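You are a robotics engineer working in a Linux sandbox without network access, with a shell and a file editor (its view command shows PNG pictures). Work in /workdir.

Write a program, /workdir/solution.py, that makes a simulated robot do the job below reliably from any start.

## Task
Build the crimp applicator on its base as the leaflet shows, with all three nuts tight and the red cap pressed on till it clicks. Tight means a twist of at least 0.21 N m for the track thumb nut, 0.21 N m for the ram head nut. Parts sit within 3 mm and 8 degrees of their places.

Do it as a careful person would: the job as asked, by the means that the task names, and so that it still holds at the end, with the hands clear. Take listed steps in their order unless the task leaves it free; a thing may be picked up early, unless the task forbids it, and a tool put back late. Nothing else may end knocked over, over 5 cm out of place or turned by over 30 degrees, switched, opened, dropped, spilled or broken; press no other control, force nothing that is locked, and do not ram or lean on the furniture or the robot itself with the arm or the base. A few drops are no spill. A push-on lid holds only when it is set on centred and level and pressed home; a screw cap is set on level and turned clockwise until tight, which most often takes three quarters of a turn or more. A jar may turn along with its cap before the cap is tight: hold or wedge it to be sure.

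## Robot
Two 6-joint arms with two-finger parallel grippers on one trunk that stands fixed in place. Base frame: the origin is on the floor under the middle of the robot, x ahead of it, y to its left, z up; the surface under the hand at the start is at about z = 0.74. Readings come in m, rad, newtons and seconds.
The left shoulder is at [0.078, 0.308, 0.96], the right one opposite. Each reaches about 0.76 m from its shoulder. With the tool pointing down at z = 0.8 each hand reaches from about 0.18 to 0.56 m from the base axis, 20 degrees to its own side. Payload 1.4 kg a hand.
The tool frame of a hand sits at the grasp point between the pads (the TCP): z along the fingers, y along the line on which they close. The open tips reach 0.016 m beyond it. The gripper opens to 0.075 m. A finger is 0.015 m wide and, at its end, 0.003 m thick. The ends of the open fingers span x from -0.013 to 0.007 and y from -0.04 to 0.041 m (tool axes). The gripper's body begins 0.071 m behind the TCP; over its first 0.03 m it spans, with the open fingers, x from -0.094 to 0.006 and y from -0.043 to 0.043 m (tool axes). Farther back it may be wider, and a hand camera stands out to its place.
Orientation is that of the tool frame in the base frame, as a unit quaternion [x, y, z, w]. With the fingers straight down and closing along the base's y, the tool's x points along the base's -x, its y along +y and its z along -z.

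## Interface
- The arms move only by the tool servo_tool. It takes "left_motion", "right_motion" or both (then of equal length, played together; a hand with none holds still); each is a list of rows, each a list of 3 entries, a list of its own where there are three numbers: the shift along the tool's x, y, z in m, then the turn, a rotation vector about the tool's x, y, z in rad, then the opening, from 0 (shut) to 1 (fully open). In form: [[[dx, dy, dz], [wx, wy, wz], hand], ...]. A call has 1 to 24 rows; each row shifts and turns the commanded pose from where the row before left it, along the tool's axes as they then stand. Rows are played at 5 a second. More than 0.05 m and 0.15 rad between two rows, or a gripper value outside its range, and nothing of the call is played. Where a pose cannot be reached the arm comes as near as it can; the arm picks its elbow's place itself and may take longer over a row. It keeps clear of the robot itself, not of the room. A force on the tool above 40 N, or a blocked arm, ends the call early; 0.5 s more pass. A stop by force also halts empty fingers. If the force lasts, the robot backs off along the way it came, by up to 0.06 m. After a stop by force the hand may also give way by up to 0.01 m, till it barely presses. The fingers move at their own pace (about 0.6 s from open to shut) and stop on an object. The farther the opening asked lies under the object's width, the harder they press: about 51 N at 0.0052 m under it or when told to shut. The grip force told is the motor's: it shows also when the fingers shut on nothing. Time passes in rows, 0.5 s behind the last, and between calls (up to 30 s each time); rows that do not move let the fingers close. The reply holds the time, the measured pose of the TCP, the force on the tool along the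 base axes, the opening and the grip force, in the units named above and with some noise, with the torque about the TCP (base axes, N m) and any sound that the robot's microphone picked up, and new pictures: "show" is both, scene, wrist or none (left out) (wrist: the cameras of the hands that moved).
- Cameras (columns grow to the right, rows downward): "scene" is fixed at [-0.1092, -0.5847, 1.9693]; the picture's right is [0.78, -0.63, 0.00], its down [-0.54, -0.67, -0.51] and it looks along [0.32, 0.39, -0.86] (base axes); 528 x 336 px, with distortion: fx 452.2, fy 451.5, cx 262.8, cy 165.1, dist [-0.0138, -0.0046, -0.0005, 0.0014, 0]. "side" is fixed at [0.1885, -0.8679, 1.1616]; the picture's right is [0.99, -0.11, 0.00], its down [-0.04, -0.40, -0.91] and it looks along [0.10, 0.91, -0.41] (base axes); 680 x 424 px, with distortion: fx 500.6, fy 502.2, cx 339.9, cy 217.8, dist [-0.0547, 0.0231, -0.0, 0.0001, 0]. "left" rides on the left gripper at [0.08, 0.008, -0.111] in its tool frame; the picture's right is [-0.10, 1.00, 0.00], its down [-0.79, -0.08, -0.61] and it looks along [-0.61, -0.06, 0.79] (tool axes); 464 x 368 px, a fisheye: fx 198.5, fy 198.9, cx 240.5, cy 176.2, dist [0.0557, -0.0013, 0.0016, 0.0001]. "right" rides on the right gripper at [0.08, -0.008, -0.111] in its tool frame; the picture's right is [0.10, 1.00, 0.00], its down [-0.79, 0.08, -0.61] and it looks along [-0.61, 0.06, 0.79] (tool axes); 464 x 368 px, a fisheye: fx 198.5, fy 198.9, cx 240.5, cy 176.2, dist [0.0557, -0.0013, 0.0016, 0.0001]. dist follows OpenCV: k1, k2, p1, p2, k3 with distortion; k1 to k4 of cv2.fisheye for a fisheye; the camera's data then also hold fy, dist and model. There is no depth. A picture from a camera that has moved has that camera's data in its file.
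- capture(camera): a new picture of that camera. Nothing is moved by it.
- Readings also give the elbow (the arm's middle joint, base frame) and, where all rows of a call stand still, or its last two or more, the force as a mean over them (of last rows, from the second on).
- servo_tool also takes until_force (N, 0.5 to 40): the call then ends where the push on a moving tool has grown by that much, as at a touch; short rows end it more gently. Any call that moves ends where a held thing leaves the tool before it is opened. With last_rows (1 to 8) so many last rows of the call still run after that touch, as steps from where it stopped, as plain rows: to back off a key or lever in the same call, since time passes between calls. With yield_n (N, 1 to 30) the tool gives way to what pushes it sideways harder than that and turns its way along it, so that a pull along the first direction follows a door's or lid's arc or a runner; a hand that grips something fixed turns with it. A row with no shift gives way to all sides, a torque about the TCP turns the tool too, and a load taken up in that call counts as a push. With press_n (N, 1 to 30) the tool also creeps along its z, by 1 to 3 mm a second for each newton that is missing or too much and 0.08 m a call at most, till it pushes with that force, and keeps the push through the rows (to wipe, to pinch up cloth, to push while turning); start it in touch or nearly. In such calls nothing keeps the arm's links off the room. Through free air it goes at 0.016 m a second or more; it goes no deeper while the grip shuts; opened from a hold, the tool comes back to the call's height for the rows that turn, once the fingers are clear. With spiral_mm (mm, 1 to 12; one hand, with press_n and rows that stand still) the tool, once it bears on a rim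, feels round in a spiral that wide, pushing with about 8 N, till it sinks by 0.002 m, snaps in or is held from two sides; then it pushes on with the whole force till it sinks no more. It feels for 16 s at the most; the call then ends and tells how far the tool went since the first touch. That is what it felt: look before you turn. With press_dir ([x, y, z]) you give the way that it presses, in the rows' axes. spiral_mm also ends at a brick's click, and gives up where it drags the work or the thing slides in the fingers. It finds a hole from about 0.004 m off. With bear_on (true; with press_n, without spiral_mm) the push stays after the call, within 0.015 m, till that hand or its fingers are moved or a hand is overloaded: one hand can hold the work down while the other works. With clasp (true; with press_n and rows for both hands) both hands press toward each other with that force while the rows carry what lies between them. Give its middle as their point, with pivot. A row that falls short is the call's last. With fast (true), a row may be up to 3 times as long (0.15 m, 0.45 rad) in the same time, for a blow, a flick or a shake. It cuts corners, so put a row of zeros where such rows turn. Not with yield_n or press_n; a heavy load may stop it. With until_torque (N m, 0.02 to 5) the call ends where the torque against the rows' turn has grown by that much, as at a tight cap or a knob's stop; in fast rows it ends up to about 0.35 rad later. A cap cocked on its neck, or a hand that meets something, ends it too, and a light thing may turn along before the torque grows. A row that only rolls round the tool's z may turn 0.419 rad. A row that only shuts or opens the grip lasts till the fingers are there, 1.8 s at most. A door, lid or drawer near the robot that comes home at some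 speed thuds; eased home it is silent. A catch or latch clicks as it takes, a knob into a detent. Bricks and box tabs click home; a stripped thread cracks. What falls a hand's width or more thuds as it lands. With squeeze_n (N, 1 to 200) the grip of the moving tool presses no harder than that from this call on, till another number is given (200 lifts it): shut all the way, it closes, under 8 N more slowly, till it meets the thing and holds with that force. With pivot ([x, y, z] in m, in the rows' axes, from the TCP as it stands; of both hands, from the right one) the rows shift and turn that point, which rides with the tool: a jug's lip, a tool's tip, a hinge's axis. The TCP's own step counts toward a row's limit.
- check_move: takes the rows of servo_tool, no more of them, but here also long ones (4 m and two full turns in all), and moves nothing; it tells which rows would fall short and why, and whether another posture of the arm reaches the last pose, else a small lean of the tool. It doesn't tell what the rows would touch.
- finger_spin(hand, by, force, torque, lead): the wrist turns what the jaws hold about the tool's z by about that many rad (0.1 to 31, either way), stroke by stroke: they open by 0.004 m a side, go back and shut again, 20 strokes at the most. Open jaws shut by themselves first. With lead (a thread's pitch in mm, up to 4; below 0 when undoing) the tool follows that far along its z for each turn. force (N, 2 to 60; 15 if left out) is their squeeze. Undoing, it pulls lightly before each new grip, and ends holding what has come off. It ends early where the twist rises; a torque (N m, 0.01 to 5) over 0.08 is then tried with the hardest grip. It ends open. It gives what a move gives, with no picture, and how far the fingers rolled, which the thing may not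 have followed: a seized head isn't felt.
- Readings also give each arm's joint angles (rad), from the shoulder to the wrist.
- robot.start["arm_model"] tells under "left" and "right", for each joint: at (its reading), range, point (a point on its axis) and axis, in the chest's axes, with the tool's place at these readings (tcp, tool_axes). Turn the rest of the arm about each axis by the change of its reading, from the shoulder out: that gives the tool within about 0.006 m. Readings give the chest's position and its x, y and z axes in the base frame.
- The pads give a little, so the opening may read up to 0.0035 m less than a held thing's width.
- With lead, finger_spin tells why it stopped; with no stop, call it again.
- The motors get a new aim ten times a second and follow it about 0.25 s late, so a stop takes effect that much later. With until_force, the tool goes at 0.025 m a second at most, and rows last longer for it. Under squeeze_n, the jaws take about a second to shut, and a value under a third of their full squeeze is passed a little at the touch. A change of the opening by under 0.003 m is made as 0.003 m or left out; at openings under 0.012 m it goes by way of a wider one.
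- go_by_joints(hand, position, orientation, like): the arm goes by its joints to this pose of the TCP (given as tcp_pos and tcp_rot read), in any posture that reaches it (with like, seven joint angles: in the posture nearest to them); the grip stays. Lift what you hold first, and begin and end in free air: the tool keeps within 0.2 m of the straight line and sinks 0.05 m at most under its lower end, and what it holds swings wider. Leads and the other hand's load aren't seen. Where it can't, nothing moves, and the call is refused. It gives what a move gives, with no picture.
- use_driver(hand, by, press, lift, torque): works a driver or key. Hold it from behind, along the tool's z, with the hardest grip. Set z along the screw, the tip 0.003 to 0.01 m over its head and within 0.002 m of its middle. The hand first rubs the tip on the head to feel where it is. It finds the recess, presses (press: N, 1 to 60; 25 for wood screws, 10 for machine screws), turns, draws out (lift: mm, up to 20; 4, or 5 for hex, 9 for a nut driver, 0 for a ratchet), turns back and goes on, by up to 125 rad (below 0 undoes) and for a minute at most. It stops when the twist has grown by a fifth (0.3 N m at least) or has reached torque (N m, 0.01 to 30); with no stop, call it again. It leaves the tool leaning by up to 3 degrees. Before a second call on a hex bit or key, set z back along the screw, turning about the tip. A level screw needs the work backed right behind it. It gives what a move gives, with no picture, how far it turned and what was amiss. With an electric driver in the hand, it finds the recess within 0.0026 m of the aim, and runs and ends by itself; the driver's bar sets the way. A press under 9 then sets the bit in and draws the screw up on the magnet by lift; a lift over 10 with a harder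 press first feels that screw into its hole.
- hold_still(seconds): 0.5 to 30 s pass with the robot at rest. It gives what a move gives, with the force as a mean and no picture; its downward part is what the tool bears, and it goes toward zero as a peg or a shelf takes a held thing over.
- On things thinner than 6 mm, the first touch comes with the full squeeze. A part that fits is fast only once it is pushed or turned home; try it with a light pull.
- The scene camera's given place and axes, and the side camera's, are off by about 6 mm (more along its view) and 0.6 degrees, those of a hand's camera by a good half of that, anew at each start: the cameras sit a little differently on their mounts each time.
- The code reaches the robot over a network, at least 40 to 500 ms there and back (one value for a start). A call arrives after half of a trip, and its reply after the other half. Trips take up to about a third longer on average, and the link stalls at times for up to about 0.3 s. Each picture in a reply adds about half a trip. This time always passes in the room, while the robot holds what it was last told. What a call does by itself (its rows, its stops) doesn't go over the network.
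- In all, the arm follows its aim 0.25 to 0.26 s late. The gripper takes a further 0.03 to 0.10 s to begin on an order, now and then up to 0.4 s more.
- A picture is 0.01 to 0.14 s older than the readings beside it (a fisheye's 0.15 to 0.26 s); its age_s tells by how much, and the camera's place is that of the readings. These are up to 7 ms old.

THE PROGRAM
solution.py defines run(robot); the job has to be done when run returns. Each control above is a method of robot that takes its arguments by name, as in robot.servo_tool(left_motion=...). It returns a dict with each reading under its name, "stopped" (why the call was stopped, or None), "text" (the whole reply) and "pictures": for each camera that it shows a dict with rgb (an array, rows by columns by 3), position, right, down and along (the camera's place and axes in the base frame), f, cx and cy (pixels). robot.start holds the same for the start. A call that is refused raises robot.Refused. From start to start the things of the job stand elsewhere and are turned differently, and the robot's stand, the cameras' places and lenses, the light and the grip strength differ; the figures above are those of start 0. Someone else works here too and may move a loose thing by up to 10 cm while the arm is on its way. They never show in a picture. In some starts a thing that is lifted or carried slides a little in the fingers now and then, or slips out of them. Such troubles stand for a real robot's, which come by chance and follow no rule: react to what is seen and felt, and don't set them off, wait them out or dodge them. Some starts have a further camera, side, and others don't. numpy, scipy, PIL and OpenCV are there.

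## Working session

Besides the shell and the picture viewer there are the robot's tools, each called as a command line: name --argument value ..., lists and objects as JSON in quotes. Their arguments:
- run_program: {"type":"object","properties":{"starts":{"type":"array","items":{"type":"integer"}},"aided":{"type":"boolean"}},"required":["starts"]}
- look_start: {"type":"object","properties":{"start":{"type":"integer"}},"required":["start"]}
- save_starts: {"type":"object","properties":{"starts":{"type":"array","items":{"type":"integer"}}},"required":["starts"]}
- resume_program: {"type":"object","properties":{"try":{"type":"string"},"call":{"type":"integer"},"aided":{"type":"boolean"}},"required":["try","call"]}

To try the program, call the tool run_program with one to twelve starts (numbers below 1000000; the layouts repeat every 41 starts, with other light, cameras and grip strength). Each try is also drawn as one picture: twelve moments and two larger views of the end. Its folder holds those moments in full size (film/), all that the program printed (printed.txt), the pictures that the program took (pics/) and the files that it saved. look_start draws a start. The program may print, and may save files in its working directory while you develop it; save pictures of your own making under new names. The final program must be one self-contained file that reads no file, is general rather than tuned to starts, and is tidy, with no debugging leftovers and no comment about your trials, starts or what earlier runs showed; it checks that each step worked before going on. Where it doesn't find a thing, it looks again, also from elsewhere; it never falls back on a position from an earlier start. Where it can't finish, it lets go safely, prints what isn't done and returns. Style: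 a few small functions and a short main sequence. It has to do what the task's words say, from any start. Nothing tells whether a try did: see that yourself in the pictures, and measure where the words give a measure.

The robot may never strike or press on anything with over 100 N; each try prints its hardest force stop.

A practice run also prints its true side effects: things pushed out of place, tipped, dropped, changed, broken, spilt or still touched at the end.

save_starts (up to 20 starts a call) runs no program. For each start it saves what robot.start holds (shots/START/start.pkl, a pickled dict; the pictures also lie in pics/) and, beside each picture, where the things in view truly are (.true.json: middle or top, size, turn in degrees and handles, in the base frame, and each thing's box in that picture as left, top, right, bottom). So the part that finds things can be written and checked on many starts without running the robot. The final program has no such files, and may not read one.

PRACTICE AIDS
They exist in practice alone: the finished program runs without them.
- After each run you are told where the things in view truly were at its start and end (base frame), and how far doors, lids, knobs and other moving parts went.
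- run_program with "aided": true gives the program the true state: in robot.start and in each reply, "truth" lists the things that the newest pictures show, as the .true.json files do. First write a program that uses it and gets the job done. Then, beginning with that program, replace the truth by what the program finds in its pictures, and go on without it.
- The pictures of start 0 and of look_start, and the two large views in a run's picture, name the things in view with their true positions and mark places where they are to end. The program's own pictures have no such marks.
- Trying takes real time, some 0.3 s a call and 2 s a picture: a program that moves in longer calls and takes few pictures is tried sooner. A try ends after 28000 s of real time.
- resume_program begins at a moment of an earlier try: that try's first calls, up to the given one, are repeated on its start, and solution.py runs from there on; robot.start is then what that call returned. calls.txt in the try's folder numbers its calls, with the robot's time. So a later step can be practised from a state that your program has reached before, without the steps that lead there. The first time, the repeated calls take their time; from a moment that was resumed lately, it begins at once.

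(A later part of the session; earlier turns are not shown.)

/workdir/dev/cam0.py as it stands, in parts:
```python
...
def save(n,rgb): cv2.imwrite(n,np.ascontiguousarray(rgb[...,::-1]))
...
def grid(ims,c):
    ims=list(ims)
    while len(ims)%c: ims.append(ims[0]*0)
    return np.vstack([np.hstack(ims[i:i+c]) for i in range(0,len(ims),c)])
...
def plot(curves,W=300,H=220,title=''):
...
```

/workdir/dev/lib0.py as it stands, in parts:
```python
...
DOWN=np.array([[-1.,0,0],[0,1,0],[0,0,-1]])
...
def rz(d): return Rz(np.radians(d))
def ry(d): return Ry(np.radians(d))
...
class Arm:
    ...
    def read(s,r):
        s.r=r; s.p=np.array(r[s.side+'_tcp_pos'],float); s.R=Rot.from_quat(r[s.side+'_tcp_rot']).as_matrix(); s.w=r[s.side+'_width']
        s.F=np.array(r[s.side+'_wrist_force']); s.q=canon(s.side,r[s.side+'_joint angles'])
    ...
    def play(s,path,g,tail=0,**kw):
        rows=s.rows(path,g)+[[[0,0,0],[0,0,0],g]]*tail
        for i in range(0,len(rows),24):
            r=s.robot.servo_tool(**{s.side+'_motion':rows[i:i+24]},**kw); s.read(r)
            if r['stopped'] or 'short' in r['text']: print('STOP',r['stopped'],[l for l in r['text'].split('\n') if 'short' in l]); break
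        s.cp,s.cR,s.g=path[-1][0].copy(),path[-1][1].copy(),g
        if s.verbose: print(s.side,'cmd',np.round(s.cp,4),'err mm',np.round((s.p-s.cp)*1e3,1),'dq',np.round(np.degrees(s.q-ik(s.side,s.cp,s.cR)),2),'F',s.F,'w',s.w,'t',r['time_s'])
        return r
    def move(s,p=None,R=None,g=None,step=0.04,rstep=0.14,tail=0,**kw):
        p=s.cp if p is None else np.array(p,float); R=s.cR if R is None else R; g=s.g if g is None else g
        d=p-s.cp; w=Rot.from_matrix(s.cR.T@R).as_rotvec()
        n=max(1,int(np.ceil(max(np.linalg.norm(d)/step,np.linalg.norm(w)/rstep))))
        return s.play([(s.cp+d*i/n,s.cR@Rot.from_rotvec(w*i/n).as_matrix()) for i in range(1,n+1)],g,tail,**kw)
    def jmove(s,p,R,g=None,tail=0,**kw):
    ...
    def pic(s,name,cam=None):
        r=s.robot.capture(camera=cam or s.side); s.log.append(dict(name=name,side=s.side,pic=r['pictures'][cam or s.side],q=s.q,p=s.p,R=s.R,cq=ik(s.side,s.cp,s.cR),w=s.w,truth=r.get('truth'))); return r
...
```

```bash
cd /workdir; cat > solution.py <<'E'
import sys,os
sys.path.insert(0,'/workdir/dev')
from lib0 import *
np.set_printoptions(precision=2,suppress=True,linewidth=200)
def run(robot):
    R=Arm(robot,'right'); R.verbose=False
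    a=R; p=np.array([0.39,-0.06,0.85]); Rr=rz(40)@DOWN
    a.jmove(p,Rr)
    r=robot.go_by_joints(hand=a.side,position=p.tolist(),orientation=Rot.from_matrix(Rr).as_quat().tolist()); a.read(r)
    out={}
    for mode in (0,1):
      for ax in range(3):
        e=np.eye(3)[ax]*1e-3; o=[]
        a.move(p-15*e); a.move(p-5*e,step=0.003); a.move(p,step=0.002)
        for d in list(np.arange(0.3,5,0.3)):
            if mode==0: a.move(p+d*e)
            else: a.play([(p+(d-2.5)*e,Rr),(p+d*e,Rr)],1.0)
            o.append(np.r_[d,(a.p-p)*1e3])
        out[mode,ax]=np.array(o); print(mode,ax,np.array(o)[:,1:].T)
    a.verbose=True
    Rr=rz(0)@ry(-15)@DOWN; T=np.array([0.468,-0.03,0.80])
    a.jmove(T+[0,0,0.07],Rr); a.pic('t'); a.move(T,step=0.01); a.pic('t'); a.move(g=0,tail=3); a.pic('t')
    for d in (10,20,30,40,50,60,80,100,120):
        r=a.move(T+[-d*1e-3,0,0],step=0.005,tail=2); print(r['right_ft_torque'],r['right_grasp_force'])
    a.pic('t'); a.pic('s','side')
    P=a.p.copy()
    a.move(P,step=0.01)
    for d in (10,20,30,40,60,80):
        r=a.move(P+[0,0,d*1e-3],step=0.005,tail=2); print(r['right_ft_torque'])
    a.pic('s','side')
    a.move(P,step=0.005); a.move(g=1,tail=3); a.move(P+[0,0,0.1])
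    pickle.dump((out,R.log),open('log.pkl','wb'))
E
```

```text
(no output)
```

run_program --starts '[41]' --aided true

```text
start 41: the program ran to its end; ended at 146 s after 144 calls; force stops 0; side effects: none; picture: runs/009_start41/film.png
truly, at the start (base frame, m): applicator base middle [0.435, 0.02, 0.778], turned -90.0 degrees; track spacer middle [0.285, 0.26, 0.756], turned -90.0 degrees; drag washer middle [0.361, 0.272, 0.752], turned 148.0 degrees; track spacer middle [0.355, 0.213, 0.756], turned -45.0 degrees; drag washer middle [0.251, 0.209, 0.752], turned 81.0 degrees; feed track middle [0.266, 0.334, 0.753], turned 31.0 degrees; strip guide middle [0.36, 0.355, 0.752], turned -90.0 degrees; pivot bush middle [0.477, 0.26, 0.754], turned -90.0 degrees; feed lever middle [0.431, 0.416, 0.753], turned -139.0 degrees; applicator ram middle [0.387, -0.196, 0.761], turned -66.0 degrees; wire anvil middle [0.429, -0.166, 0.761], turned -96.0 degrees; wire crimper middle [0.477, -0.265, 0.779], turned -90.0 degrees; insulation anvil middle [0.252, -0.327, 0.761], turned -137.0 degrees; insulation crimper middle [0.477, -0.335, 0.779], turned -90.0 degrees; wire dial middle [0.293, -0.138, 0.753], turned -130.0 degrees; insulation dial middle [0.26, -0.205, 0.753], turned 51.0 degrees
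truly, at the end (base frame, m): applicator base middle [0.413, 0.012, 0.778], turned -97.0 degrees; track spacer middle [0.285, 0.26, 0.756], turned -90.0 degrees; drag washer middle [0.361, 0.272, 0.752], turned 148.0 degrees; track spacer middle [0.355, 0.213, 0.756], turned -45.0 degrees; drag washer middle [0.251, 0.209, 0.752], turned 81.0 degrees; feed track middle [0.266, 0.334, 0.753], turned 31.0 degrees; strip guide middle [0.36, 0.355, 0.752], turned -90.0 degrees; pivot bush middle [0.477, 0.26, 0.754], turned -90.0 degrees; feed lever middle [0.431, 0.416, 0.753], turned -139.0 degrees; applicator ram middle [0.387, -0.196, 0.761], turned -66.0 degrees; wire anvil middle [0.429, -0.166, 0.761], turned -96.0 degrees; wire crimper middle [0.477, -0.265, 0.779], turned -90.0 degrees; insulation anvil middle [0.252, -0.327, 0.761], turned -137.0 degrees; insulation crimper middle [0.477, -0.335, 0.779], turned -90.0 degrees; wire dial middle [0.293, -0.138, 0.753], turned -130.0 degrees; insulation dial middle [0.26, -0.205, 0.753], turned 51.0 degrees
  0.3  -1.11 -4.12  2.47 -1.53] F [ 7.4  3.8 -0.1] w 0.0518 t 116.5
[-0.77, 0.4, -0.03] 50.9
right cmd [ 0.43 -0.03  0.8 ] err mm [35.8  1.1  4.4] dq [-1.13  0.61 -1.36 -5.66  3.4  -2.19] F [9.3 4.2 0.3] w 0.0518 t 118.1
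[-0.73, 0.27, 0.06] 50.5
right cmd [ 0.42 -0.03  0.8 ] err mm [45.1  1.2  4.4] dq [-1.37  0.91 -1.4  -7.76  4.44 -2.94] F [12.5  4.   0. ] w 0.0518 t 119.7
[-0.97, 0.5, 0.1] 51.0
right cmd [ 0.41 -0.03  0.8 ] err mm [54.5  1.3  3.8] dq [-1.64  1.37 -1.64 -9.48  5.37 -3.6 ] F [14.9  3.9  0.1] w 0.0518 t 121.2
[-1.04, 0.46, 0.22] 51.0
right cmd [ 0.39 -0.03  0.8 ] err mm [72.9  1.5  3.5] dq [ -2.49   2.12  -1.91 -13.32   7.21  -5.13] F [19.4  5.8 -2.3] w 0.0521 t 123.2
[-1.28, 0.42, 0.33] 51.2
right cmd [ 0.37 -0.03  0.8 ] err mm [81.5 -3.5  3.9] dq [ -3.3    2.4   -2.03 -13.65   9.37  -3.41] F [20.3  4.  -3. ] w 0.0521 t 125.2
[-1.24, 0.2, 0.02] 50.3
right cmd [ 0.35 -0.03  0.8 ] err mm [82.5 -8.3  4. ] dq [ -3.9    2.27  -1.89 -12.63  10.6   -0.79] F [20.3  1.1 -3.2] w 0.0521 t 126.9
[-0.81, 0.32, -0.31] 50.9
right cmd [ 0.43 -0.04  0.8 ] err mm [ 5.7 -2.7  2.9] dq [-0.15 -0.89  0.87 -0.68  2.7   6.74] F [-3.5 -0.1  0.4] w 0.0521 t 129.5
right cmd [ 0.43 -0.04  0.81] err mm [ 5.2 -2.2 -6.3] dq [-0.15  0.23  1.22 -1.81  2.53  6.68] F [-3.2  0.5  0.6] w 0.0518 t 131.1
[-0.19, -0.4, -1.09]
right cmd [ 0.43 -0.04  0.82] err mm [  4.8  -2.6 -15.9] dq [-0.27  1.05  2.02 -3.2   2.42  6.57] F [-3.   0.7 -1.8] w 0.0518 t 132.6
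[-0.18, -0.36, -1.05]
right cmd [ 0.43 -0.04  0.83] err mm [  4.   -2.8 -25.5] dq [-0.27  1.99  2.68 -4.45  2.19  6.57] F [-1.3  1.8 -7.5] w 0.0518 t 134.2
[-0.43, -0.13, -1.04]
right cmd [ 0.43 -0.04  0.84] err mm [  3.8  -2.6 -34.8] dq [-0.38  3.09  2.82 -5.12  1.73  6.45] F [  0.4   0.8 -11. ] w 0.0518 t 135.8
[-0.04, -0.35, -0.95]
right cmd [ 0.43 -0.04  0.86] err mm [  3.9  -2.9 -53.3] dq [-0.78  5.3   3.31 -6.56  0.7   6.34] F [  1.1  -0.2 -23.1] w 0.0518 t 137.7
[0.4, -0.18, -0.87]
right cmd [ 0.43 -0.04  0.88] err mm [  2.2  -2.6 -67.4] dq [-0.78  6.35  4.56 -7.88  0.41  6.05] F [  0.9   0.3 -26.7] w 0.0518 t 139.5
[0.45, -0.2, -0.78]
right cmd [ 0.43 -0.04  0.8 ] err mm [ 5.4 -1.5  4.7] dq [-0.67 -0.09 -1.02  1.32  0.81  5.65] F [3.3 4.6 4.1] w 0.0521 t 143.3
right cmd [ 0.43 -0.04  0.8 ] err mm [ 2.7 -5.3  0.7] dq [-0.55 -0.09 -0.04  0.41  0.58  0.55] F [ 0.7 -0.2 -0.4] w 0.0751 t 144.9
right cmd [ 0.43 -0.04  0.9 ] err mm [ 1.3 -4.7 -6. ] dq [-0.38  0.53  0.43 -0.18  0.53  0.38] F [-0.5 -0.9 -1.8] w 0.0751 t 146.1
```

```bash
cd /workdir; cut -c1-170 runs/009*/printed.txt | head -22
```

```text
0 0 [[-1.1 -1.1 -0.9  0.4  0.5  0.5  1.7  1.7  1.7  1.8  1.9  2.   2.   2.1  2.9  3. ]
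 [ 1.6  1.6  1.4  1.1  1.1  1.1  1.6  1.7  1.7  1.6  1.7  1.6  1.6  1.6  1.1  1.1]
 [ 2.7  2.7  2.6  2.2  2.3  2.3  3.   3.1  3.1  3.1  3.1  3.1  3.1  3.1  3.3  3.3]]
0 1 [[ 1.4  1.8  1.8  1.8  1.6  1.6  1.6  0.5  0.5  0.5  0.3  0.6  0.6  1.7  1.7  1.7]
 [-1.9 -0.8 -0.7 -0.7 -0.7 -0.6 -0.6  0.9  1.   1.   1.2  1.7  1.8  2.5  2.6  2.7]
 [ 3.7  3.4  3.4  3.4  2.5  2.4  2.4  2.3  2.3  2.3  2.3  2.3  2.3  2.1  2.2  2.2]]
0 2 [[-1.6 -1.6 -1.5 -0.7 -1.  -1.2 -1.1 -1.1 -1.2 -1.1 -1.1 -1.1 -1.3 -1.4 -1.3 -1.7]
 [-1.5 -1.4 -1.1 -1.7 -1.2 -1.5 -1.4 -1.4 -1.1 -1.1 -1.  -1.  -1.5 -1.3 -1.3 -1.3]
 [-3.8 -3.7 -3.1 -2.  -2.1 -1.8 -1.8 -1.7 -0.9 -0.9 -0.9 -0.8 -0.4 -0.4 -0.4  0.3]]
1 0 [[-0.9 -0.2 -0.2  0.1  0.   0.6  0.8  0.9  1.5  1.9  1.8  1.8  2.3  2.6  2.9  2.5]
 [ 0.7  0.9  0.9  0.4  0.5  0.4  0.4  0.2  0.   0.1  0.1  0.1 -0.2  0.1  0.  -0.4]
 [ 2.4  2.4  2.5  2.4  2.   2.5  2.5  2.5  2.6  2.6  2.6  2.6  2.7  2.9  3.   3. ]]
1 1 [[ 1.1  0.8  0.8  0.9  1.   0.9  0.8  0.5  1.   1.2  0.7  0.8  0.8  0.7  0.5  1.2]
 [-2.2 -1.7 -1.6 -1.7 -1.2 -1.3 -1.1 -0.7  0.   0.3  0.7  1.2  1.3  1.5  1.6  1.7]
 [ 3.1  3.1  3.1  3.   2.8  2.8  2.8  2.5  2.7  3.   3.2  3.7  3.5  3.6  3.4  3.7]]
1 2 [[ 0.2 -0.4 -0.7 -1.2 -1.3 -0.9 -1.  -1.1 -1.2 -1.6 -1.8 -1.8 -1.5 -1.7 -1.2 -1.7]
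 [-1.5 -1.2 -2.3 -2.2 -1.5 -2.5 -2.1 -2.6 -2.8 -2.9 -2.4 -2.1 -2.2 -1.9 -2.9 -2.5]
 [-2.1 -1.8 -1.7 -1.5 -1.6 -1.6 -1.7 -1.6 -1.3 -1.4 -0.4 -0.2 -0.1  0.   0.   0.1]]
right cmd [ 0.47 -0.03  0.87] err mm [-2.6 -0.1  3.8] dq [-0.01 -1.12  1.01 -0.22 -0.53 -0.42] F [-2.9 -0.4  0.1] w 0.0751 t 108.0
right cmd [ 0.47 -0.03  0.8 ] err mm [0.1 2.  7. ] dq [ 0.05 -1.04  0.36 -0.12 -0.53 -0.31] F [-0.6 -0.2  0.5] w 0.0751 t 110.2
right cmd [ 0.47 -0.03  0.8 ] err mm [ 0.1 -1.2  6.1] dq [-0.01 -0.93  0.36  0.29  0.16 -0.25] F [-1.4 -0.3  1.2] w 0.0521 t 111.9
right cmd [ 0.46 -0.03  0.8 ] err mm [8.4 0.7 6. ] dq [-0.38 -0.31 -0.65 -0.67  0.24 -0.56] F [4.7 2.5 2.4] w 0.0518 t 113.6
```

```bash
cd /workdir; mkdir -p src; cat > src/a_geometry.py <<'E'
import itertools
from functools import lru_cache

import cv2
import numpy as np
from scipy.spatial import ConvexHull
from scipy.spatial.transform import Rotation

MM = 1e-3
DEG = np.pi / 180
UP = np.array([0.0, 0.0, 1.0])
TABLE_Z = 0.74


# ---------------------------------------------------------------- poses (4 x 4 matrices)

def pose(position=(0, 0, 0), rotation=np.eye(3)):
    matrix = np.eye(4)
    matrix[:3, :3], matrix[:3, 3] = rotation, position
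    return matrix


def shift(x=0.0, y=0.0, z=0.0):
    return pose((x, y, z))


def turn(axis, angle):
    """A turn about the axis 'x', 'y' or 'z'; an array of angles gives an array of poses."""
    angle = np.asarray(angle, float)
    i, j = {"x": (1, 2), "y": (2, 0), "z": (0, 1)}[axis]
    matrix = np.tile(np.eye(4), angle.shape + (1, 1))
    matrix[..., i, i] = matrix[..., j, j] = np.cos(angle)
    matrix[..., j, i], matrix[..., i, j] = np.sin(angle), -np.sin(angle)
    return matrix


def inverse(matrix):
    return np.linalg.inv(matrix)


def carry(matrix, points):
    return points @ np.swapaxes(matrix[..., :3, :3], -1, -2) + (
        matrix[..., None, :3, 3] if matrix.ndim > 2 else matrix[:3, 3])


def nudged(matrix, step):
    """The pose after a shift and a turn about its own origin, both along the outer axes."""
    return pose(matrix[:3, 3] + step[:3], cv2.Rodrigues(np.array(step[3:], float))[0] @ matrix[:3, :3])


def gap(to, start):
    """The step that nudges one pose to another."""
    return np.r_[to[:3, 3] - start[:3, 3], Rotation.from_matrix(to[:3, :3] @ start[:3, :3].T).as_rotvec()]


def raised(matrix, height):
    return shift(z=height) @ matrix


def unit(vectors):
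    return vectors / (np.linalg.norm(vectors, axis=-1, keepdims=True) + 1e-12)


def angle_between(a, b):
    return np.arccos(np.clip(np.sum(unit(a) * unit(b), -1), -1, 1))


def heading(matrix):
    return np.arctan2(matrix[1, 0], matrix[0, 0])


# ---------------------------------------------------------------- shapes (given in mm)

class Shape:
    """A rigid thing as convex solids, with points along the edges that a camera can see."""
    SPACING = 2.0 * MM
    FACES = 14

    def __init__(self):
        self.planes = np.zeros((0, self.FACES, 4))
        self.corners, self.rods, self.colours = [], [], []
        self.points, self.tangents = np.zeros((0, 3)), np.zeros((0, 3))

    def add_edge(self, points, tangents):
        self.points = np.vstack([self.points, points])
        self.tangents = np.vstack([self.tangents, unit(tangents)])
        return self

    def line(self, *corners):
        corners = np.array(corners, float) * MM
        for a, b in zip(corners, corners[1:]):
            length = np.linalg.norm(b - a)
            count = max(1, round(min(length / self.SPACING, 2 * np.sqrt(length / self.SPACING) + 3)))
            along = (np.arange(count)[:, None] + 0.75) / (count + 0.5)
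            self.add_edge(a + along * (b - a), np.tile(b - a, (count, 1)))
        return self

    def circle(self, x, y, radius, z):
        angles = np.linspace(0, 2 * np.pi, max(10, round(2 * np.pi * radius * MM / self.SPACING)), endpoint=False)
        cos, sin = np.cos(angles), np.sin(angles)
        points = np.c_[x + radius * cos, y + radius * sin, np.full(len(cos), z)] * MM
        return self.add_edge(points, np.c_[-sin, cos, 0 * cos])

    def slot(self, x, y, size_x, size_y, z):
        signs = ((-1, -1), (1, -1), (1, 1), (-1, 1), (-1, -1))
        return self.line(*[(x + a * size_x / 2, y + b * size_y / 2, z) for a, b in signs])

    def solid(self, corners, colour=None, edges=True):
        corners = np.array(corners, float)
        hull = ConvexHull(corners)
        planes = hull.equations[np.unique(hull.equations.round(3) + 0.0, axis=0, return_index=True)[1]]
        padded = np.tile([0, 0, 0, -1.0], (self.FACES, 1))
        padded[:len(planes)] = planes * [1, 1, 1, MM]
        self.planes = np.concatenate([self.planes, padded[None]])
        self.corners.append(corners * MM)
        self.colours.append(colour)
        for face, others in enumerate(hull.neighbors if edges else ()):
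            for other in others[others > face]:
                if hull.equations[face, :3] @ hull.equations[other, :3] < 0.98:
                    self.line(*corners[np.intersect1d(hull.simplices[face], hull.simplices[other])])
        return self

    def box(self, xs, ys, zs, colour=None, edges=True):
        return self.solid(list(itertools.product(xs, ys, zs)), colour, edges)

    def rod(self, x, y, radius, zs, colour=None, bore=0):
        angles = np.arange(12) * np.pi / 6
        self.solid([(x + radius * np.cos(a), y + radius * np.sin(a), z) for a in angles for z in zs], colour, False)
        self.rods.append(np.array([x, y, radius, *zs]) * MM)
        for z in zs:
            self.circle(x, y, radius, z)
            if bore:
                self.circle(x, y, bore, z)
        return self

    def outline(self, eye):
        """Edge points and tangents, with the flanks of the round solids as seen from the eye."""
        points, tangents = [self.points], [self.tangents]
        for x, y, radius, low, high in self.rods:
            offset = eye[:2] - (x, y)
            if np.hypot(*offset) > 1.5 * radius:
                count = max(2, round((high - low) / self.SPACING))
                heights = low + (np.arange(count) + 0.5) * (high - low) / count
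                for side in (-1, 1):
                    angle = np.arctan2(offset[1], offset[0]) + side * np.arccos(radius / np.hypot(*offset))
                    flank = (x + radius * np.cos(angle), y + radius * np.sin(angle))
                    points.append(np.c_[np.tile(flank, (count, 1)), heights])
                    tangents.append(np.tile(UP, (count, 1)))
        return np.vstack(points), np.vstack(tangents)


def placed_planes(things):
    """The faces of all solids of the given (shape, pose) pairs in the room."""
    return np.concatenate([shape.planes @ inverse(at) for shape, at in things] + [np.zeros((0, Shape.FACES, 4))])


def ray_entries(eye, points, planes, slack=0.0):
    """For each ray from the eye to a point and each solid: the share of the way at which it enters, or inf."""
    start = (planes[..., :3] @ eye + planes[..., 3] + slack).astype(np.float32)
    rate = ((points - eye).astype(np.float32) @ planes[..., :3].reshape(-1, 3).T.astype(np.float32))
    rate = rate.reshape(len(points), *start.shape)
    with np.errstate(divide="ignore", invalid="ignore"):
        share = -start / rate
    enter = np.where(rate < 0, share, 0).max(-1)
    leave = np.where(rate >= 0, share, np.inf).min(-1)
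    return np.where(enter < leave, enter, np.inf)


def hidden(eye, points, planes, slack=0.25 * MM):
    return (ray_entries(eye, points, planes, slack) < 1).any(-1)
E
cat > dev/trk.py <<'E'
import sys,pickle; sys.path[:0]=['/workdir/dev','/workdir/src']
from a_geometry import *
from cam0 import save,grid,plot
import lib0
from scipy.optimize import least_squares
np.set_printoptions(precision=2,suppress=True,linewidth=200)
class View:
    def __init__(s,p):
        s.rgb=p['rgb']; s.img=cv2.GaussianBlur(p['rgb'].astype(np.float32),(0,0),0.6)
        R=np.array([p['right'],p['down'],p['along']],float).T; u,_,v=np.linalg.svd(R)
        s.at=pose(p['position'],u@v); s.given=s.at.copy(); s.f=np.array([p['f'],p['fy']]); s.c=np.array([p['cx'],p['cy']]); s.k=p['dist']; s.p=p
        s.block=np.zeros((0,14,4)); s.mask=np.ones(s.rgb.shape[:2],np.float32)
    def project(s,X):
        L=(X-s.at[:3,3])@s.at[:3,:3]; r=np.hypot(L[...,0],L[...,1])+1e-12; th=np.arctan2(r,L[...,2]); t2=th*th; k=s.k
        return L[...,:2]*(th*(1+t2*(k[0]+t2*(k[1]+t2*(k[2]+t2*k[3]))))/r)[...,None]*s.f+s.c
def samp(img,u):
    u=u.astype(np.float32); sh=u.shape[:-1]; u=u.reshape(len(u),-1,2)
    return cv2.remap(img,u,None,cv2.INTER_LINEAR).reshape(sh+img.shape[2:])
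def visible(v,shape,at,others=()):
    P,T=shape.outline(carry(inverse(at),v.at[:3,3])); X=carry(at,P); u=v.project(X)
    ok=(samp(v.mask,u)>0.99)&(np.linalg.norm(u-v.c,axis=1)<215)&(u.min(1)>4)&(u[:,1]<362)&(u[:,0]<458)
    ok&=~hidden(v.at[:3,3],X,np.concatenate([placed_planes([(shape,at),*others]),v.block]))
    ok&=np.abs((T@at[:3,:3].T*unit(X-v.at[:3,3])).sum(1))<0.95
    return P[ok],T[ok],np.nonzero(ok)[0]
def match(v,X,T,reach):
    u=v.project(X); t=unit(v.project(X+1e-4*T)-u); n=np.c_[-t[:,1],t[:,0]]
    o=np.arange(-np.ceil(2*reach)-2,np.ceil(2*reach)+2.1)*0.5
    pr=samp(v.img,u[:,None,None]+o[None,:,None,None]*n[:,None,None]+np.array([-1.,0,1])[None,None,:,None]*t[:,None,None]).mean(2)
    g=np.linalg.norm(pr[:,2:]-pr[:,:-2],axis=-1)/np.sqrt(3); o=o[1:-1]
    pk=(g[:,1:-1]>=g[:,2:])&(g[:,1:-1]>g[:,:-2])
    val=pk*np.minimum(g[:,1:-1],12+0.2*g[:,1:-1])*np.exp(-0.5*(o[1:-1]/(0.7*reach))**2); j=val.argmax(1)+1; i=np.arange(len(j))
    a,b,c=g[i,j-1],g[i,j],g[i,j+1]; d=o[j]+0.25*(a-c)/np.minimum(a-2*b+c,-1e-6)
    w=(val.max(1)>0)*b*b/(b*b+6.0**2)
    return u,n,np.where(w>0,d,0),w
def normal_eq(v,X,T,c,reach):
    u,n,d,w=match(v,X,T,reach); w=w/(1+(d/(0.25*reach))**2)
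    g=np.stack([((v.project(X+e)-u)*n).sum(1) for e in np.eye(3)*1e-5],1)/1e-5
    J=np.c_[g,np.cross(X-c,g)]; return (J*w[:,None]).T@J,J.T@(w*d),w,d
def coarse(v,X,T,R=20):
    u=v.project(X); t=unit(v.project(X+1e-4*T)-u); n=np.c_[-t[:,1],t[:,0]]
    im=cv2.GaussianBlur(v.img,(0,0),1.0).mean(2); G=np.dstack([cv2.Sobel(im,-1,1,0)/8,cv2.Sobel(im,-1,0,1)/8])*v.mask[...,None]
    o=np.stack(np.meshgrid(*[np.arange(-R,R+1.)]*2),-1).reshape(-1,2); s=samp(G,u[:,None]+o[None])
    al=np.abs((s*n[:,None]).sum(-1)); ac=np.abs((s*t[:,None]).sum(-1)); sc=((al-ac)/(np.hypot(al,ac)+3)).mean(0); k=sc.argmax(); return o[k],sc[k]
def fit(v,shape,at,R=20,others=()):
    P,T,_=visible(v,shape,at,others)
    if len(P)<60: return None
    if R:
        best=(-1,None)
        for a in (-2,0,2):
            at1=nudged(at,np.r_[0,0,0,v.at[:3,2]*a*DEG]); X=carry(at1,P[::2]); o,sc=coarse(v,X,T[::2]@at1[:3,:3].T,R)
            if sc>best[0]: best=(sc,at1,o)
        sc,at,o=best; c=carry(at,P).mean(0); Jp=np.stack([v.project(c+e)-v.project(c) for e in np.eye(3)*1e-4],1)/1e-4
        at=nudged(at,np.r_[np.linalg.pinv(Jp)@o,0,0,0])
    for i,reach in enumerate((6,6,4,4,3,3,2,2,1.5,1.5,1.5,1.5)):
        if i%3==0: P,T,_=visible(v,shape,at,others)
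        if len(P)<60: return None
        H,b,w,d=normal_eq(v,carry(at,P),T@at[:3,:3].T,at[:3,3],reach)
        at=nudged(at,np.linalg.solve(H+np.diag([1e4]*3+[300]*3),b))
    return at,H,w.mean(),len(w)
def overlay(v,things,s=3,box=None,gam=0.75):
    im=cv2.resize((255*(v.rgb/255)**gam).astype(np.uint8),None,fx=s,fy=s,interpolation=cv2.INTER_CUBIC); U=[]
    for sh,at in things:
        P,T,_=visible(v,sh,at,[t for t in things if t[0] is not sh or t[1] is not at]); u=(v.project(carry(at,P))+0.5)*s-0.5; U.append(u)
        for q in u: cv2.circle(im,(int(q[0]*16),int(q[1]*16)),14,(0,255,0),-1,cv2.LINE_AA,4)
    if box:
        U=np.vstack(U); c=((U.min(0)+U.max(0))/2) if len(U) else np.array([600,400]); im=cv2.getRectSubPix(im,box,tuple(map(float,c)))
    return im
BP=dict(h=16,tx0=10,tx1=56,ty=-50,tw=52,th=76,hx=32.3,hy=-50,hw=19.4,hd=19.4,ax=-37,aw=36,ah=28,w=-3.2,i=-25,sl=19,sw=9,cx=-48.5,cw=15,c0=41.7,c1=30.5,c2=36,cs=5,ch=42,sx=-15,s1=80,s2=20,sh=70,sr=4,sr2=3.7,px=36,p1=70,p2=14,ph=50,pr=3.5,kr=8,kh=28,qr=3,qh=43)
def mkbase(p):
    p=type('P',(),p); s=Shape().box((-60,60),(-105,105),(0,p.h))
    s.box((p.tx0,p.tx1),(p.ty-p.tw/2,p.ty+p.tw/2),(p.h,p.th)).slot(p.hx,p.hy,p.hd,p.hw,p.th)
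    s.box((p.ax,p.tx0),(p.ty-p.aw/2,p.ty+p.aw/2),(p.h,p.ah)).slot(p.w,p.ty,p.sw,p.sl,p.ah).slot(p.i,p.ty,p.sw,p.sl,p.ah)
    for g in(-1,1):
        y0,y1,y2=p.ty+g*p.c0,p.ty+g*p.c1,p.ty+g*p.c2; x0,x1,x2,x3=p.cx-p.cw/2,p.cx-p.cs/2,p.cx+p.cs/2,p.cx+p.cw/2
        s.box((x0,x3),(y0,y2),(p.h,p.ch),edges=False).box((x0,x1),(y1,y2),(p.h,p.ch),edges=False).box((x2,x3),(y1,y2),(p.h,p.ch),edges=False)
        U=[(x0,y0),(x0,y1),(x1,y1),(x1,y2),(x2,y2),(x2,y1),(x3,y1),(x3,y0),(x0,y0)]
        for z in(p.h,p.ch): s.line(*[(x,y,z) for x,y in U])
        for x,y in U[:2]+U[6:8]: s.line((x,y,p.h),(x,y,p.ch))
    for y in(p.s1,p.s2): s.rod(p.sx,y,p.sr2,(p.h,p.sh-12)).rod(p.sx,y,p.sr,(p.sh-12,p.sh))
    s.rod(p.px,p.p1,p.pr,(p.h,p.ph)).rod(p.px,p.p2,p.kr,(p.h,p.kh)).rod(p.px,p.p2,p.qr,(p.kh,p.qh))
    return s
def gripmask(imgs):
    m=np.median([cv2.GaussianBlur(i.mean(2),(0,0),1) for i in imgs],0); hi=np.percentile([i.mean(2) for i in imgs],85,axis=0)
    hi=cv2.GaussianBlur(hi,(0,0),1.5); return cv2.erode((hi>0.55*np.median(hi[20:150,100:380])).astype(np.float32),np.ones((5,5)))
E
cat > dev/t1.py <<'E'
from trk import *
import time
L=pickle.load(open('runs/007_start0/log.pkl','rb')); base=mkbase(BP); B=pose((0.435,0.02,0.74)); out=[]
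M={s:gripmask([l['pic']['rgb'] for l in L if l['side']==s]) for s in('left','right')}
t=time.time()
for i,l in enumerate(L):
    v=View(l['pic']); v.mask=M[l['side']]; r=fit(v,base,B)
    if r is None: continue
    cam=B@inverse(r[0])@v.at; e=gap(cam,v.at)
    if r[2]>0.33: out.append((i,v,r))
    if i%3==0: print(i,l['name'],'%.2f'%r[2],r[3],e[:3]*1e3,e[3:]/DEG)
print(time.time()-t,len(out)); pickle.dump(out,open('v/fit7.pkl','wb'))
save('v/a.png',grid([overlay(v,[(base,r[0])],3,(760,560)) for i,v,r in out if i in(12,19,47,55)],2))
E
python3 dev/t1.py
```

```text
9 up 0.44 186 [3.46 1.79 0.78] [-0.57 -0.89 -0.25]
12 base 0.36 717 [ 3.78  0.96 -7.03] [-0.55 -1.1  -0.16]
15 base 0.31 588 [-3.17 -3.19 -6.22] [ 0.19 -1.52  0.48]
18 base 0.37 674 [-5.74  4.91 -4.53] [ 0.02 -1.81  0.13]
21 up 0.41 820 [-1.55  2.6  -7.23] [-0.36 -1.75  0.13]
24 rmat 0.48 446 [-0.12  2.2  -1.72] [-0.78 -1.38  0.4 ]
27 rmat 0.49 71 [-3.02 30.57 31.05] [-7.98 -1.23 -0.31]
30 rmat 0.50 288 [-1.65 -2.16  8.79] [-1.66 -1.41  0.32]
33 rmat 0.36 68 [-9.79 -5.01 -7.3 ] [ 0.44 -3.47  0.43]
45 up 0.41 871 [ 4.89 -2.33  6.43] [2.07 2.9  2.04]
48 base 0.33 581 [2.05 5.27 0.43] [3.05 2.11 2.23]
51 base 0.36 788 [ 8.68 -0.08  3.11] [2.33 2.64 2.06]
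54 base 0.32 781 [ 2.7   6.14 -5.47] [1.26 1.43 1.51]
63 lmat 0.44 117 [-5.   -9.89 18.71] [5.87 1.31 3.46]
69 up 0.48 853 [ 3.9  -2.4  10.69] [-0.25  2.13  2.3 ]
8.099110126495361 40
```

View /workdir/v/a.png

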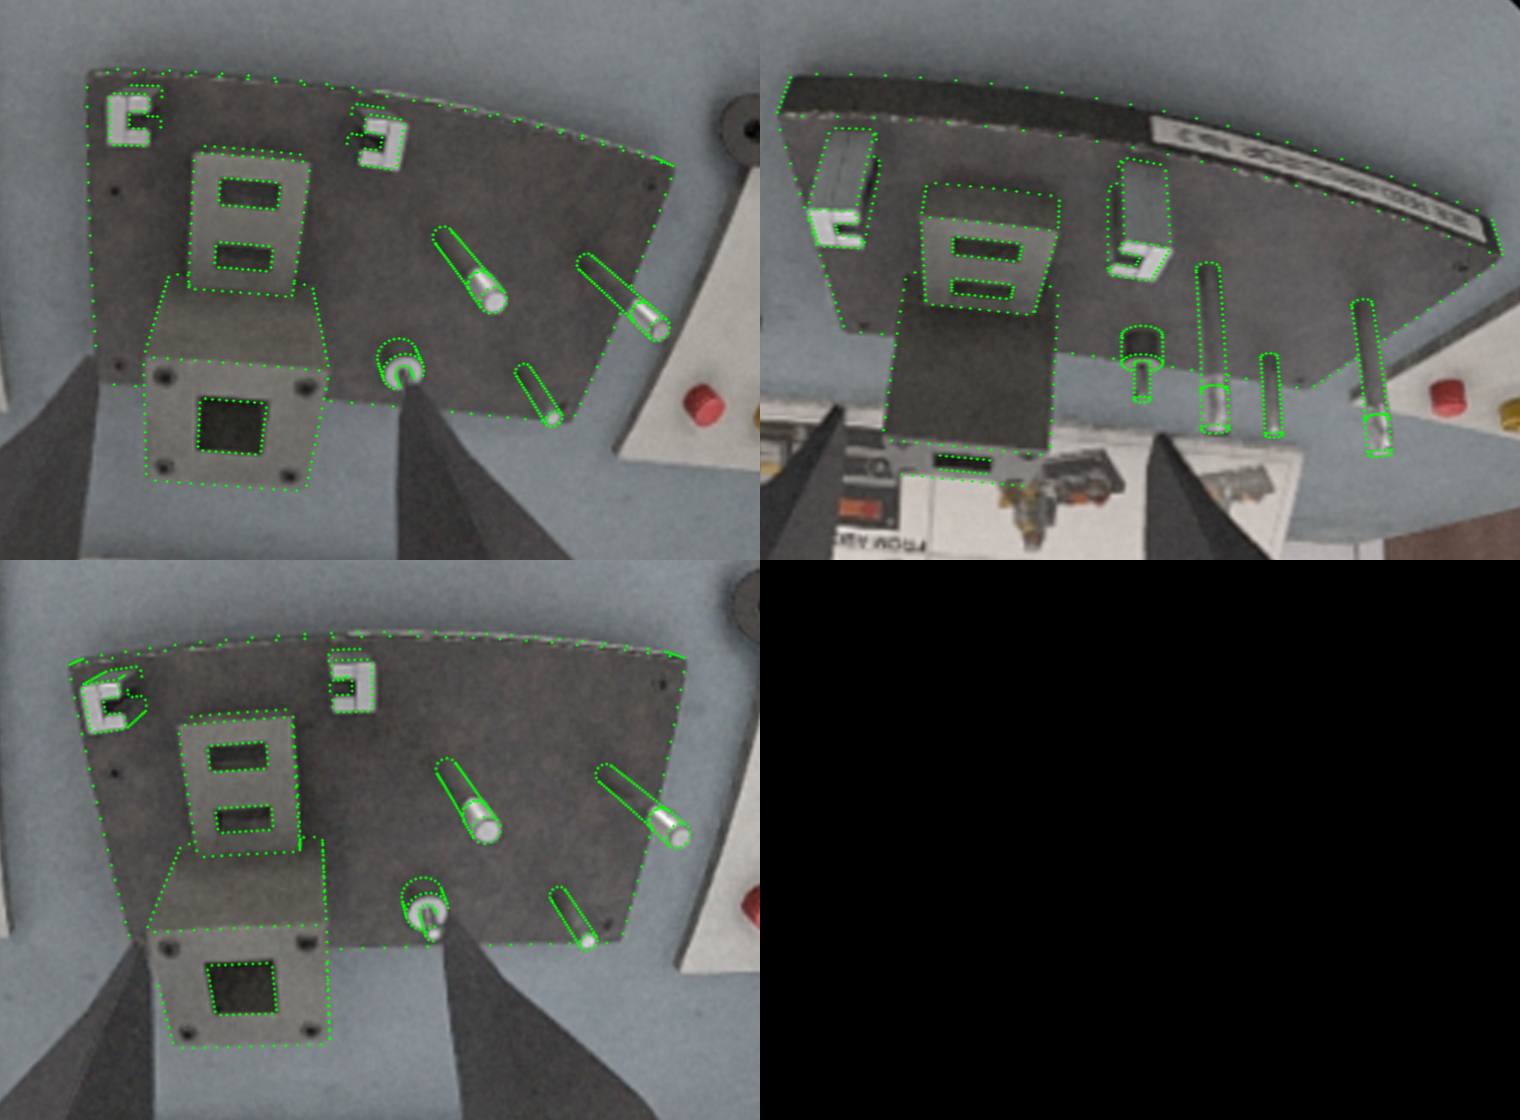

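```bash
cd /workdir; cat >> dev/trk.py <<'E'
def refine(mk,par,names,obs,iters=4,reach=1.5,prior=0.3,fixpose=None):
    """obs: list of [view, pose]; joint fit of poses and shape parameters"""
    for it in range(iters):
        sh=mk(par); alt=[mk({**par,n:par[n]+0.003}) for n in names]; K=len(names)+1; A=np.eye(K)*prior; bb=np.zeros(K); keep=[]; rs=[]
        for o in obs:
            v,at=o[:2]; P,T,idx=visible(v,sh,at,o[2] if len(o)>2 else ()); X=carry(at,P); u,n,d,w=match(v,X,T@at[:3,:3].T,reach); w=w/(1+(d/(0.25*reach))**2); rs.append((w*d*d).sum()/w.sum())
            g=np.stack([((v.project(X+e)-u)*n).sum(1) for e in np.eye(3)*1e-5],1)/1e-5; J=np.c_[g,np.cross(X-at[:3,3],g)]
            eye=carry(inverse(at),v.at[:3,3]); P0=sh.outline(eye)[0]; cols=[]
            for a in alt:
                P1=a.outline(eye)[0]; D=(P1-P0)[idx]/0.003 if len(P1)==len(P0) else 0*P
                D[np.abs(D).max(1)>0.02]=0
                cols.append((D@at[:3,:3].T*g).sum(1))
            pol=np.sign(samp(v.img,u+(d[:,None]+1)*n).mean(1)-samp(v.img,u+(d[:,None]-1)*n).mean(1)); Q=np.c_[np.array(cols).T,pol]
            Hp=(J*w[:,None]).T@J+np.diag([1e4]*3+[300]*3)*(1 if fixpose is None else fixpose); Hi=np.linalg.inv(Hp); C=(J*w[:,None]).T@Q; bp=J.T@(w*d)
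            A+=(Q*w[:,None]).T@Q-C.T@Hi@C; bb+=Q.T@(w*d)-C.T@Hi@bp; keep.append((Hi,C,bp))
        x=np.linalg.solve(A,bb)
        for o,(Hi,C,bp) in zip(obs,keep): o[1]=nudged(o[1],Hi@(bp-C@x))
        for n,dx in zip(names,x): par[n]+=dx
    sd=np.sqrt(np.diag(np.linalg.inv(A)))*0.3
    print('rms',np.sqrt(np.mean(rs)),'pol',x[-1],' '.join(f'{n}={par[n]:.2f}({s:.2f})' for n,s in zip(names,sd)))
    return par
E
cat > dev/t2.py <<'E'
from trk import *
base=mkbase(BP); obs=[]
for run,B in (('007_start0',pose((0.435,0.02,0.74))),('006_start4',pose((0.432,0.125,0.74))@turn('z',-1*DEG))):
  L=pickle.load(open(f'runs/{run}/log.pkl','rb'))
  M={s:gripmask([l['pic']['rgb'] for l in L if l['side']==s]) for s in('left','right')}
  for i,l in enumerate(L):
    if l['name'] not in('base','up'): continue
    v=View(l['pic']); v.mask=M[l['side']]; r=fit(v,base,B)
    if r and r[3]>550 and r[2]>0.27: obs.append([v,r[0]])
print(len(obs))
par=dict(BP); names=[n for n in par if n not in('th',)]
refine(mkbase,par,names,obs,iters=8); refine(mkbase,par,names,obs,iters=4,reach=1.2)
pickle.dump(par,open('v/basepar.pkl','wb'))
E
python3 dev/t2.py
```

```text
30
rms 0.2662502176596497 pol -0.06356626551464356 h=17.46(0.04) tx0=9.98(0.03) tx1=56.10(0.04) ty=-50.16(0.03) tw=51.84(0.03) hx=32.09(0.04) hy=-50.24(0.04) hw=20.79(0.04) hd=20.79(0.03) ax=-36.99(0.03) aw=35.81(0.03) ah=29.78(0.03) w=-3.05(0.03) i=-25.10(0.03) sl=18.99(0.04) sw=9.00(0.55) cx=-48.15(0.02) cw=13.69(0.03) c0=41.97(0.02) c1=30.21(0.02) c2=36.72(0.03) cs=5.25(0.04) ch=43.70(0.04) sx=-14.99(0.02) s1=80.20(0.03) s2=19.98(0.03) sh=69.04(0.04) sr=3.87(0.01) sr2=3.83(0.01) px=36.14(0.03) p1=69.99(0.04) p2=13.96(0.03) ph=49.93(0.06) pr=2.88(0.02) kr=6.90(0.02) kh=30.05(0.05) qr=2.36(0.02) qh=43.76(0.06)
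rms 0.23955978390914867 pol -0.05892708289039154 h=17.49(0.04) tx0=10.02(0.04) tx1=56.11(0.04) ty=-50.16(0.03) tw=51.85(0.03) hx=32.12(0.04) hy=-50.25(0.04) hw=20.80(0.04) hd=20.79(0.04) ax=-36.98(0.03) aw=35.82(0.03) ah=29.83(0.03) w=-3.03(0.03) i=-25.09(0.03) sl=18.98(0.04) sw=9.00(0.55) cx=-48.13(0.02) cw=13.69(0.03) c0=41.96(0.02) c1=30.21(0.02) c2=36.72(0.03) cs=5.25(0.04) ch=43.75(0.04) sx=-14.97(0.03) s1=80.21(0.03) s2=19.97(0.03) sh=68.93(0.05) sr=3.88(0.01) sr2=3.83(0.01) px=36.15(0.03) p1=70.05(0.04) p2=13.96(0.03) ph=50.00(0.06) pr=2.74(0.02) kr=6.91(0.02) kh=30.06(0.05) qr=2.34(0.02) qh=43.79(0.07)
```

```bash
cd /workdir; python3 - <<'E'
import re
s=open('dev/trk.py').read()
s=re.sub(r'BP=dict\(.*\)\n','BP=dict(h=17.8,tx0=10,tx1=56,ty=-50,tw=52,th=76,hx=32,hy=-50,hw=20.8,hd=20.8,ax=-37,aw=36,ah=30,w=-3,i=-25,sl=19,sw=9.1,cx=-48,cw=13.7,c0=42,c1=30.2,c2=36.6,cs=5.2,ch=44,sx=-15,s1=80,s2=20,sh=69.2,sr=3.9,sr2=3.85,px=36,p1=70,p2=14,ph=50,pr=2.8,kr=7,kh=30,qr=2.4,qh=44)\n',s)
open('dev/trk.py','w').write(s)
E
cat > dev/t3.py <<'E'
from trk import *
base=mkbase(BP); B=pose((0.435,0.02,0.74))
out,L=pickle.load(open('runs/008_start41/log.pkl','rb')); n=len(L)//3; ims=[]
L7=pickle.load(open('runs/007_start0/log.pkl','rb'))
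M={s:cv2.erode(gripmask([l['pic']['rgb'] for l in L7 if l['side']==s]),np.ones((15,15))) for s in('left','right')}
for k in range(3):
    E=[];Q=[];at=B
    for i,l in enumerate(L[k*n:k*n+n]):
        v=View(l['pic']); v.mask=M[l['side']]; r=fit(v,base,at,R=20 if i==0 else 6); at=r[0]
        tool=pose(*lib0.fk(l['side'],l['q'])); true=B@inverse(at)@tool; e=gap(true,tool); E.append(e); Q.append(l['q'])
    E=np.array(E); Q=np.array(Q); print(E.mean(0)[:3]*1e3,E.mean(0)[3:]/DEG,'sd',E.std(0)[:3]*1e3,E.std(0)[3:]/DEG)
    D=np.linalg.solve(lib0.jac(l['side'],l['q']),(E-E.mean(0)).T).T/DEG
    for j in range(6): ims.append(plot([((Q[:,j]-Q[0,j])/DEG,D[:,j])],title=f'j{j}',H=180))
save('v/a.png',grid(ims,6))
E
python3 dev/t3.py
```

```text
[ 0.73  4.73 -2.39] [-0.38 -1.72  0.65] sd [0.61 0.84 0.32] [0.1  0.1  0.14]
[0.37 3.76 1.09] [-0.54 -1.77  0.21] sd [0.73 1.08 0.42] [0.08 0.06 0.1 ]
[ 1.1   9.   -0.91] [2.14 1.87 2.51] sd [0.4  1.03 0.65] [0.1  0.16 0.14]
```

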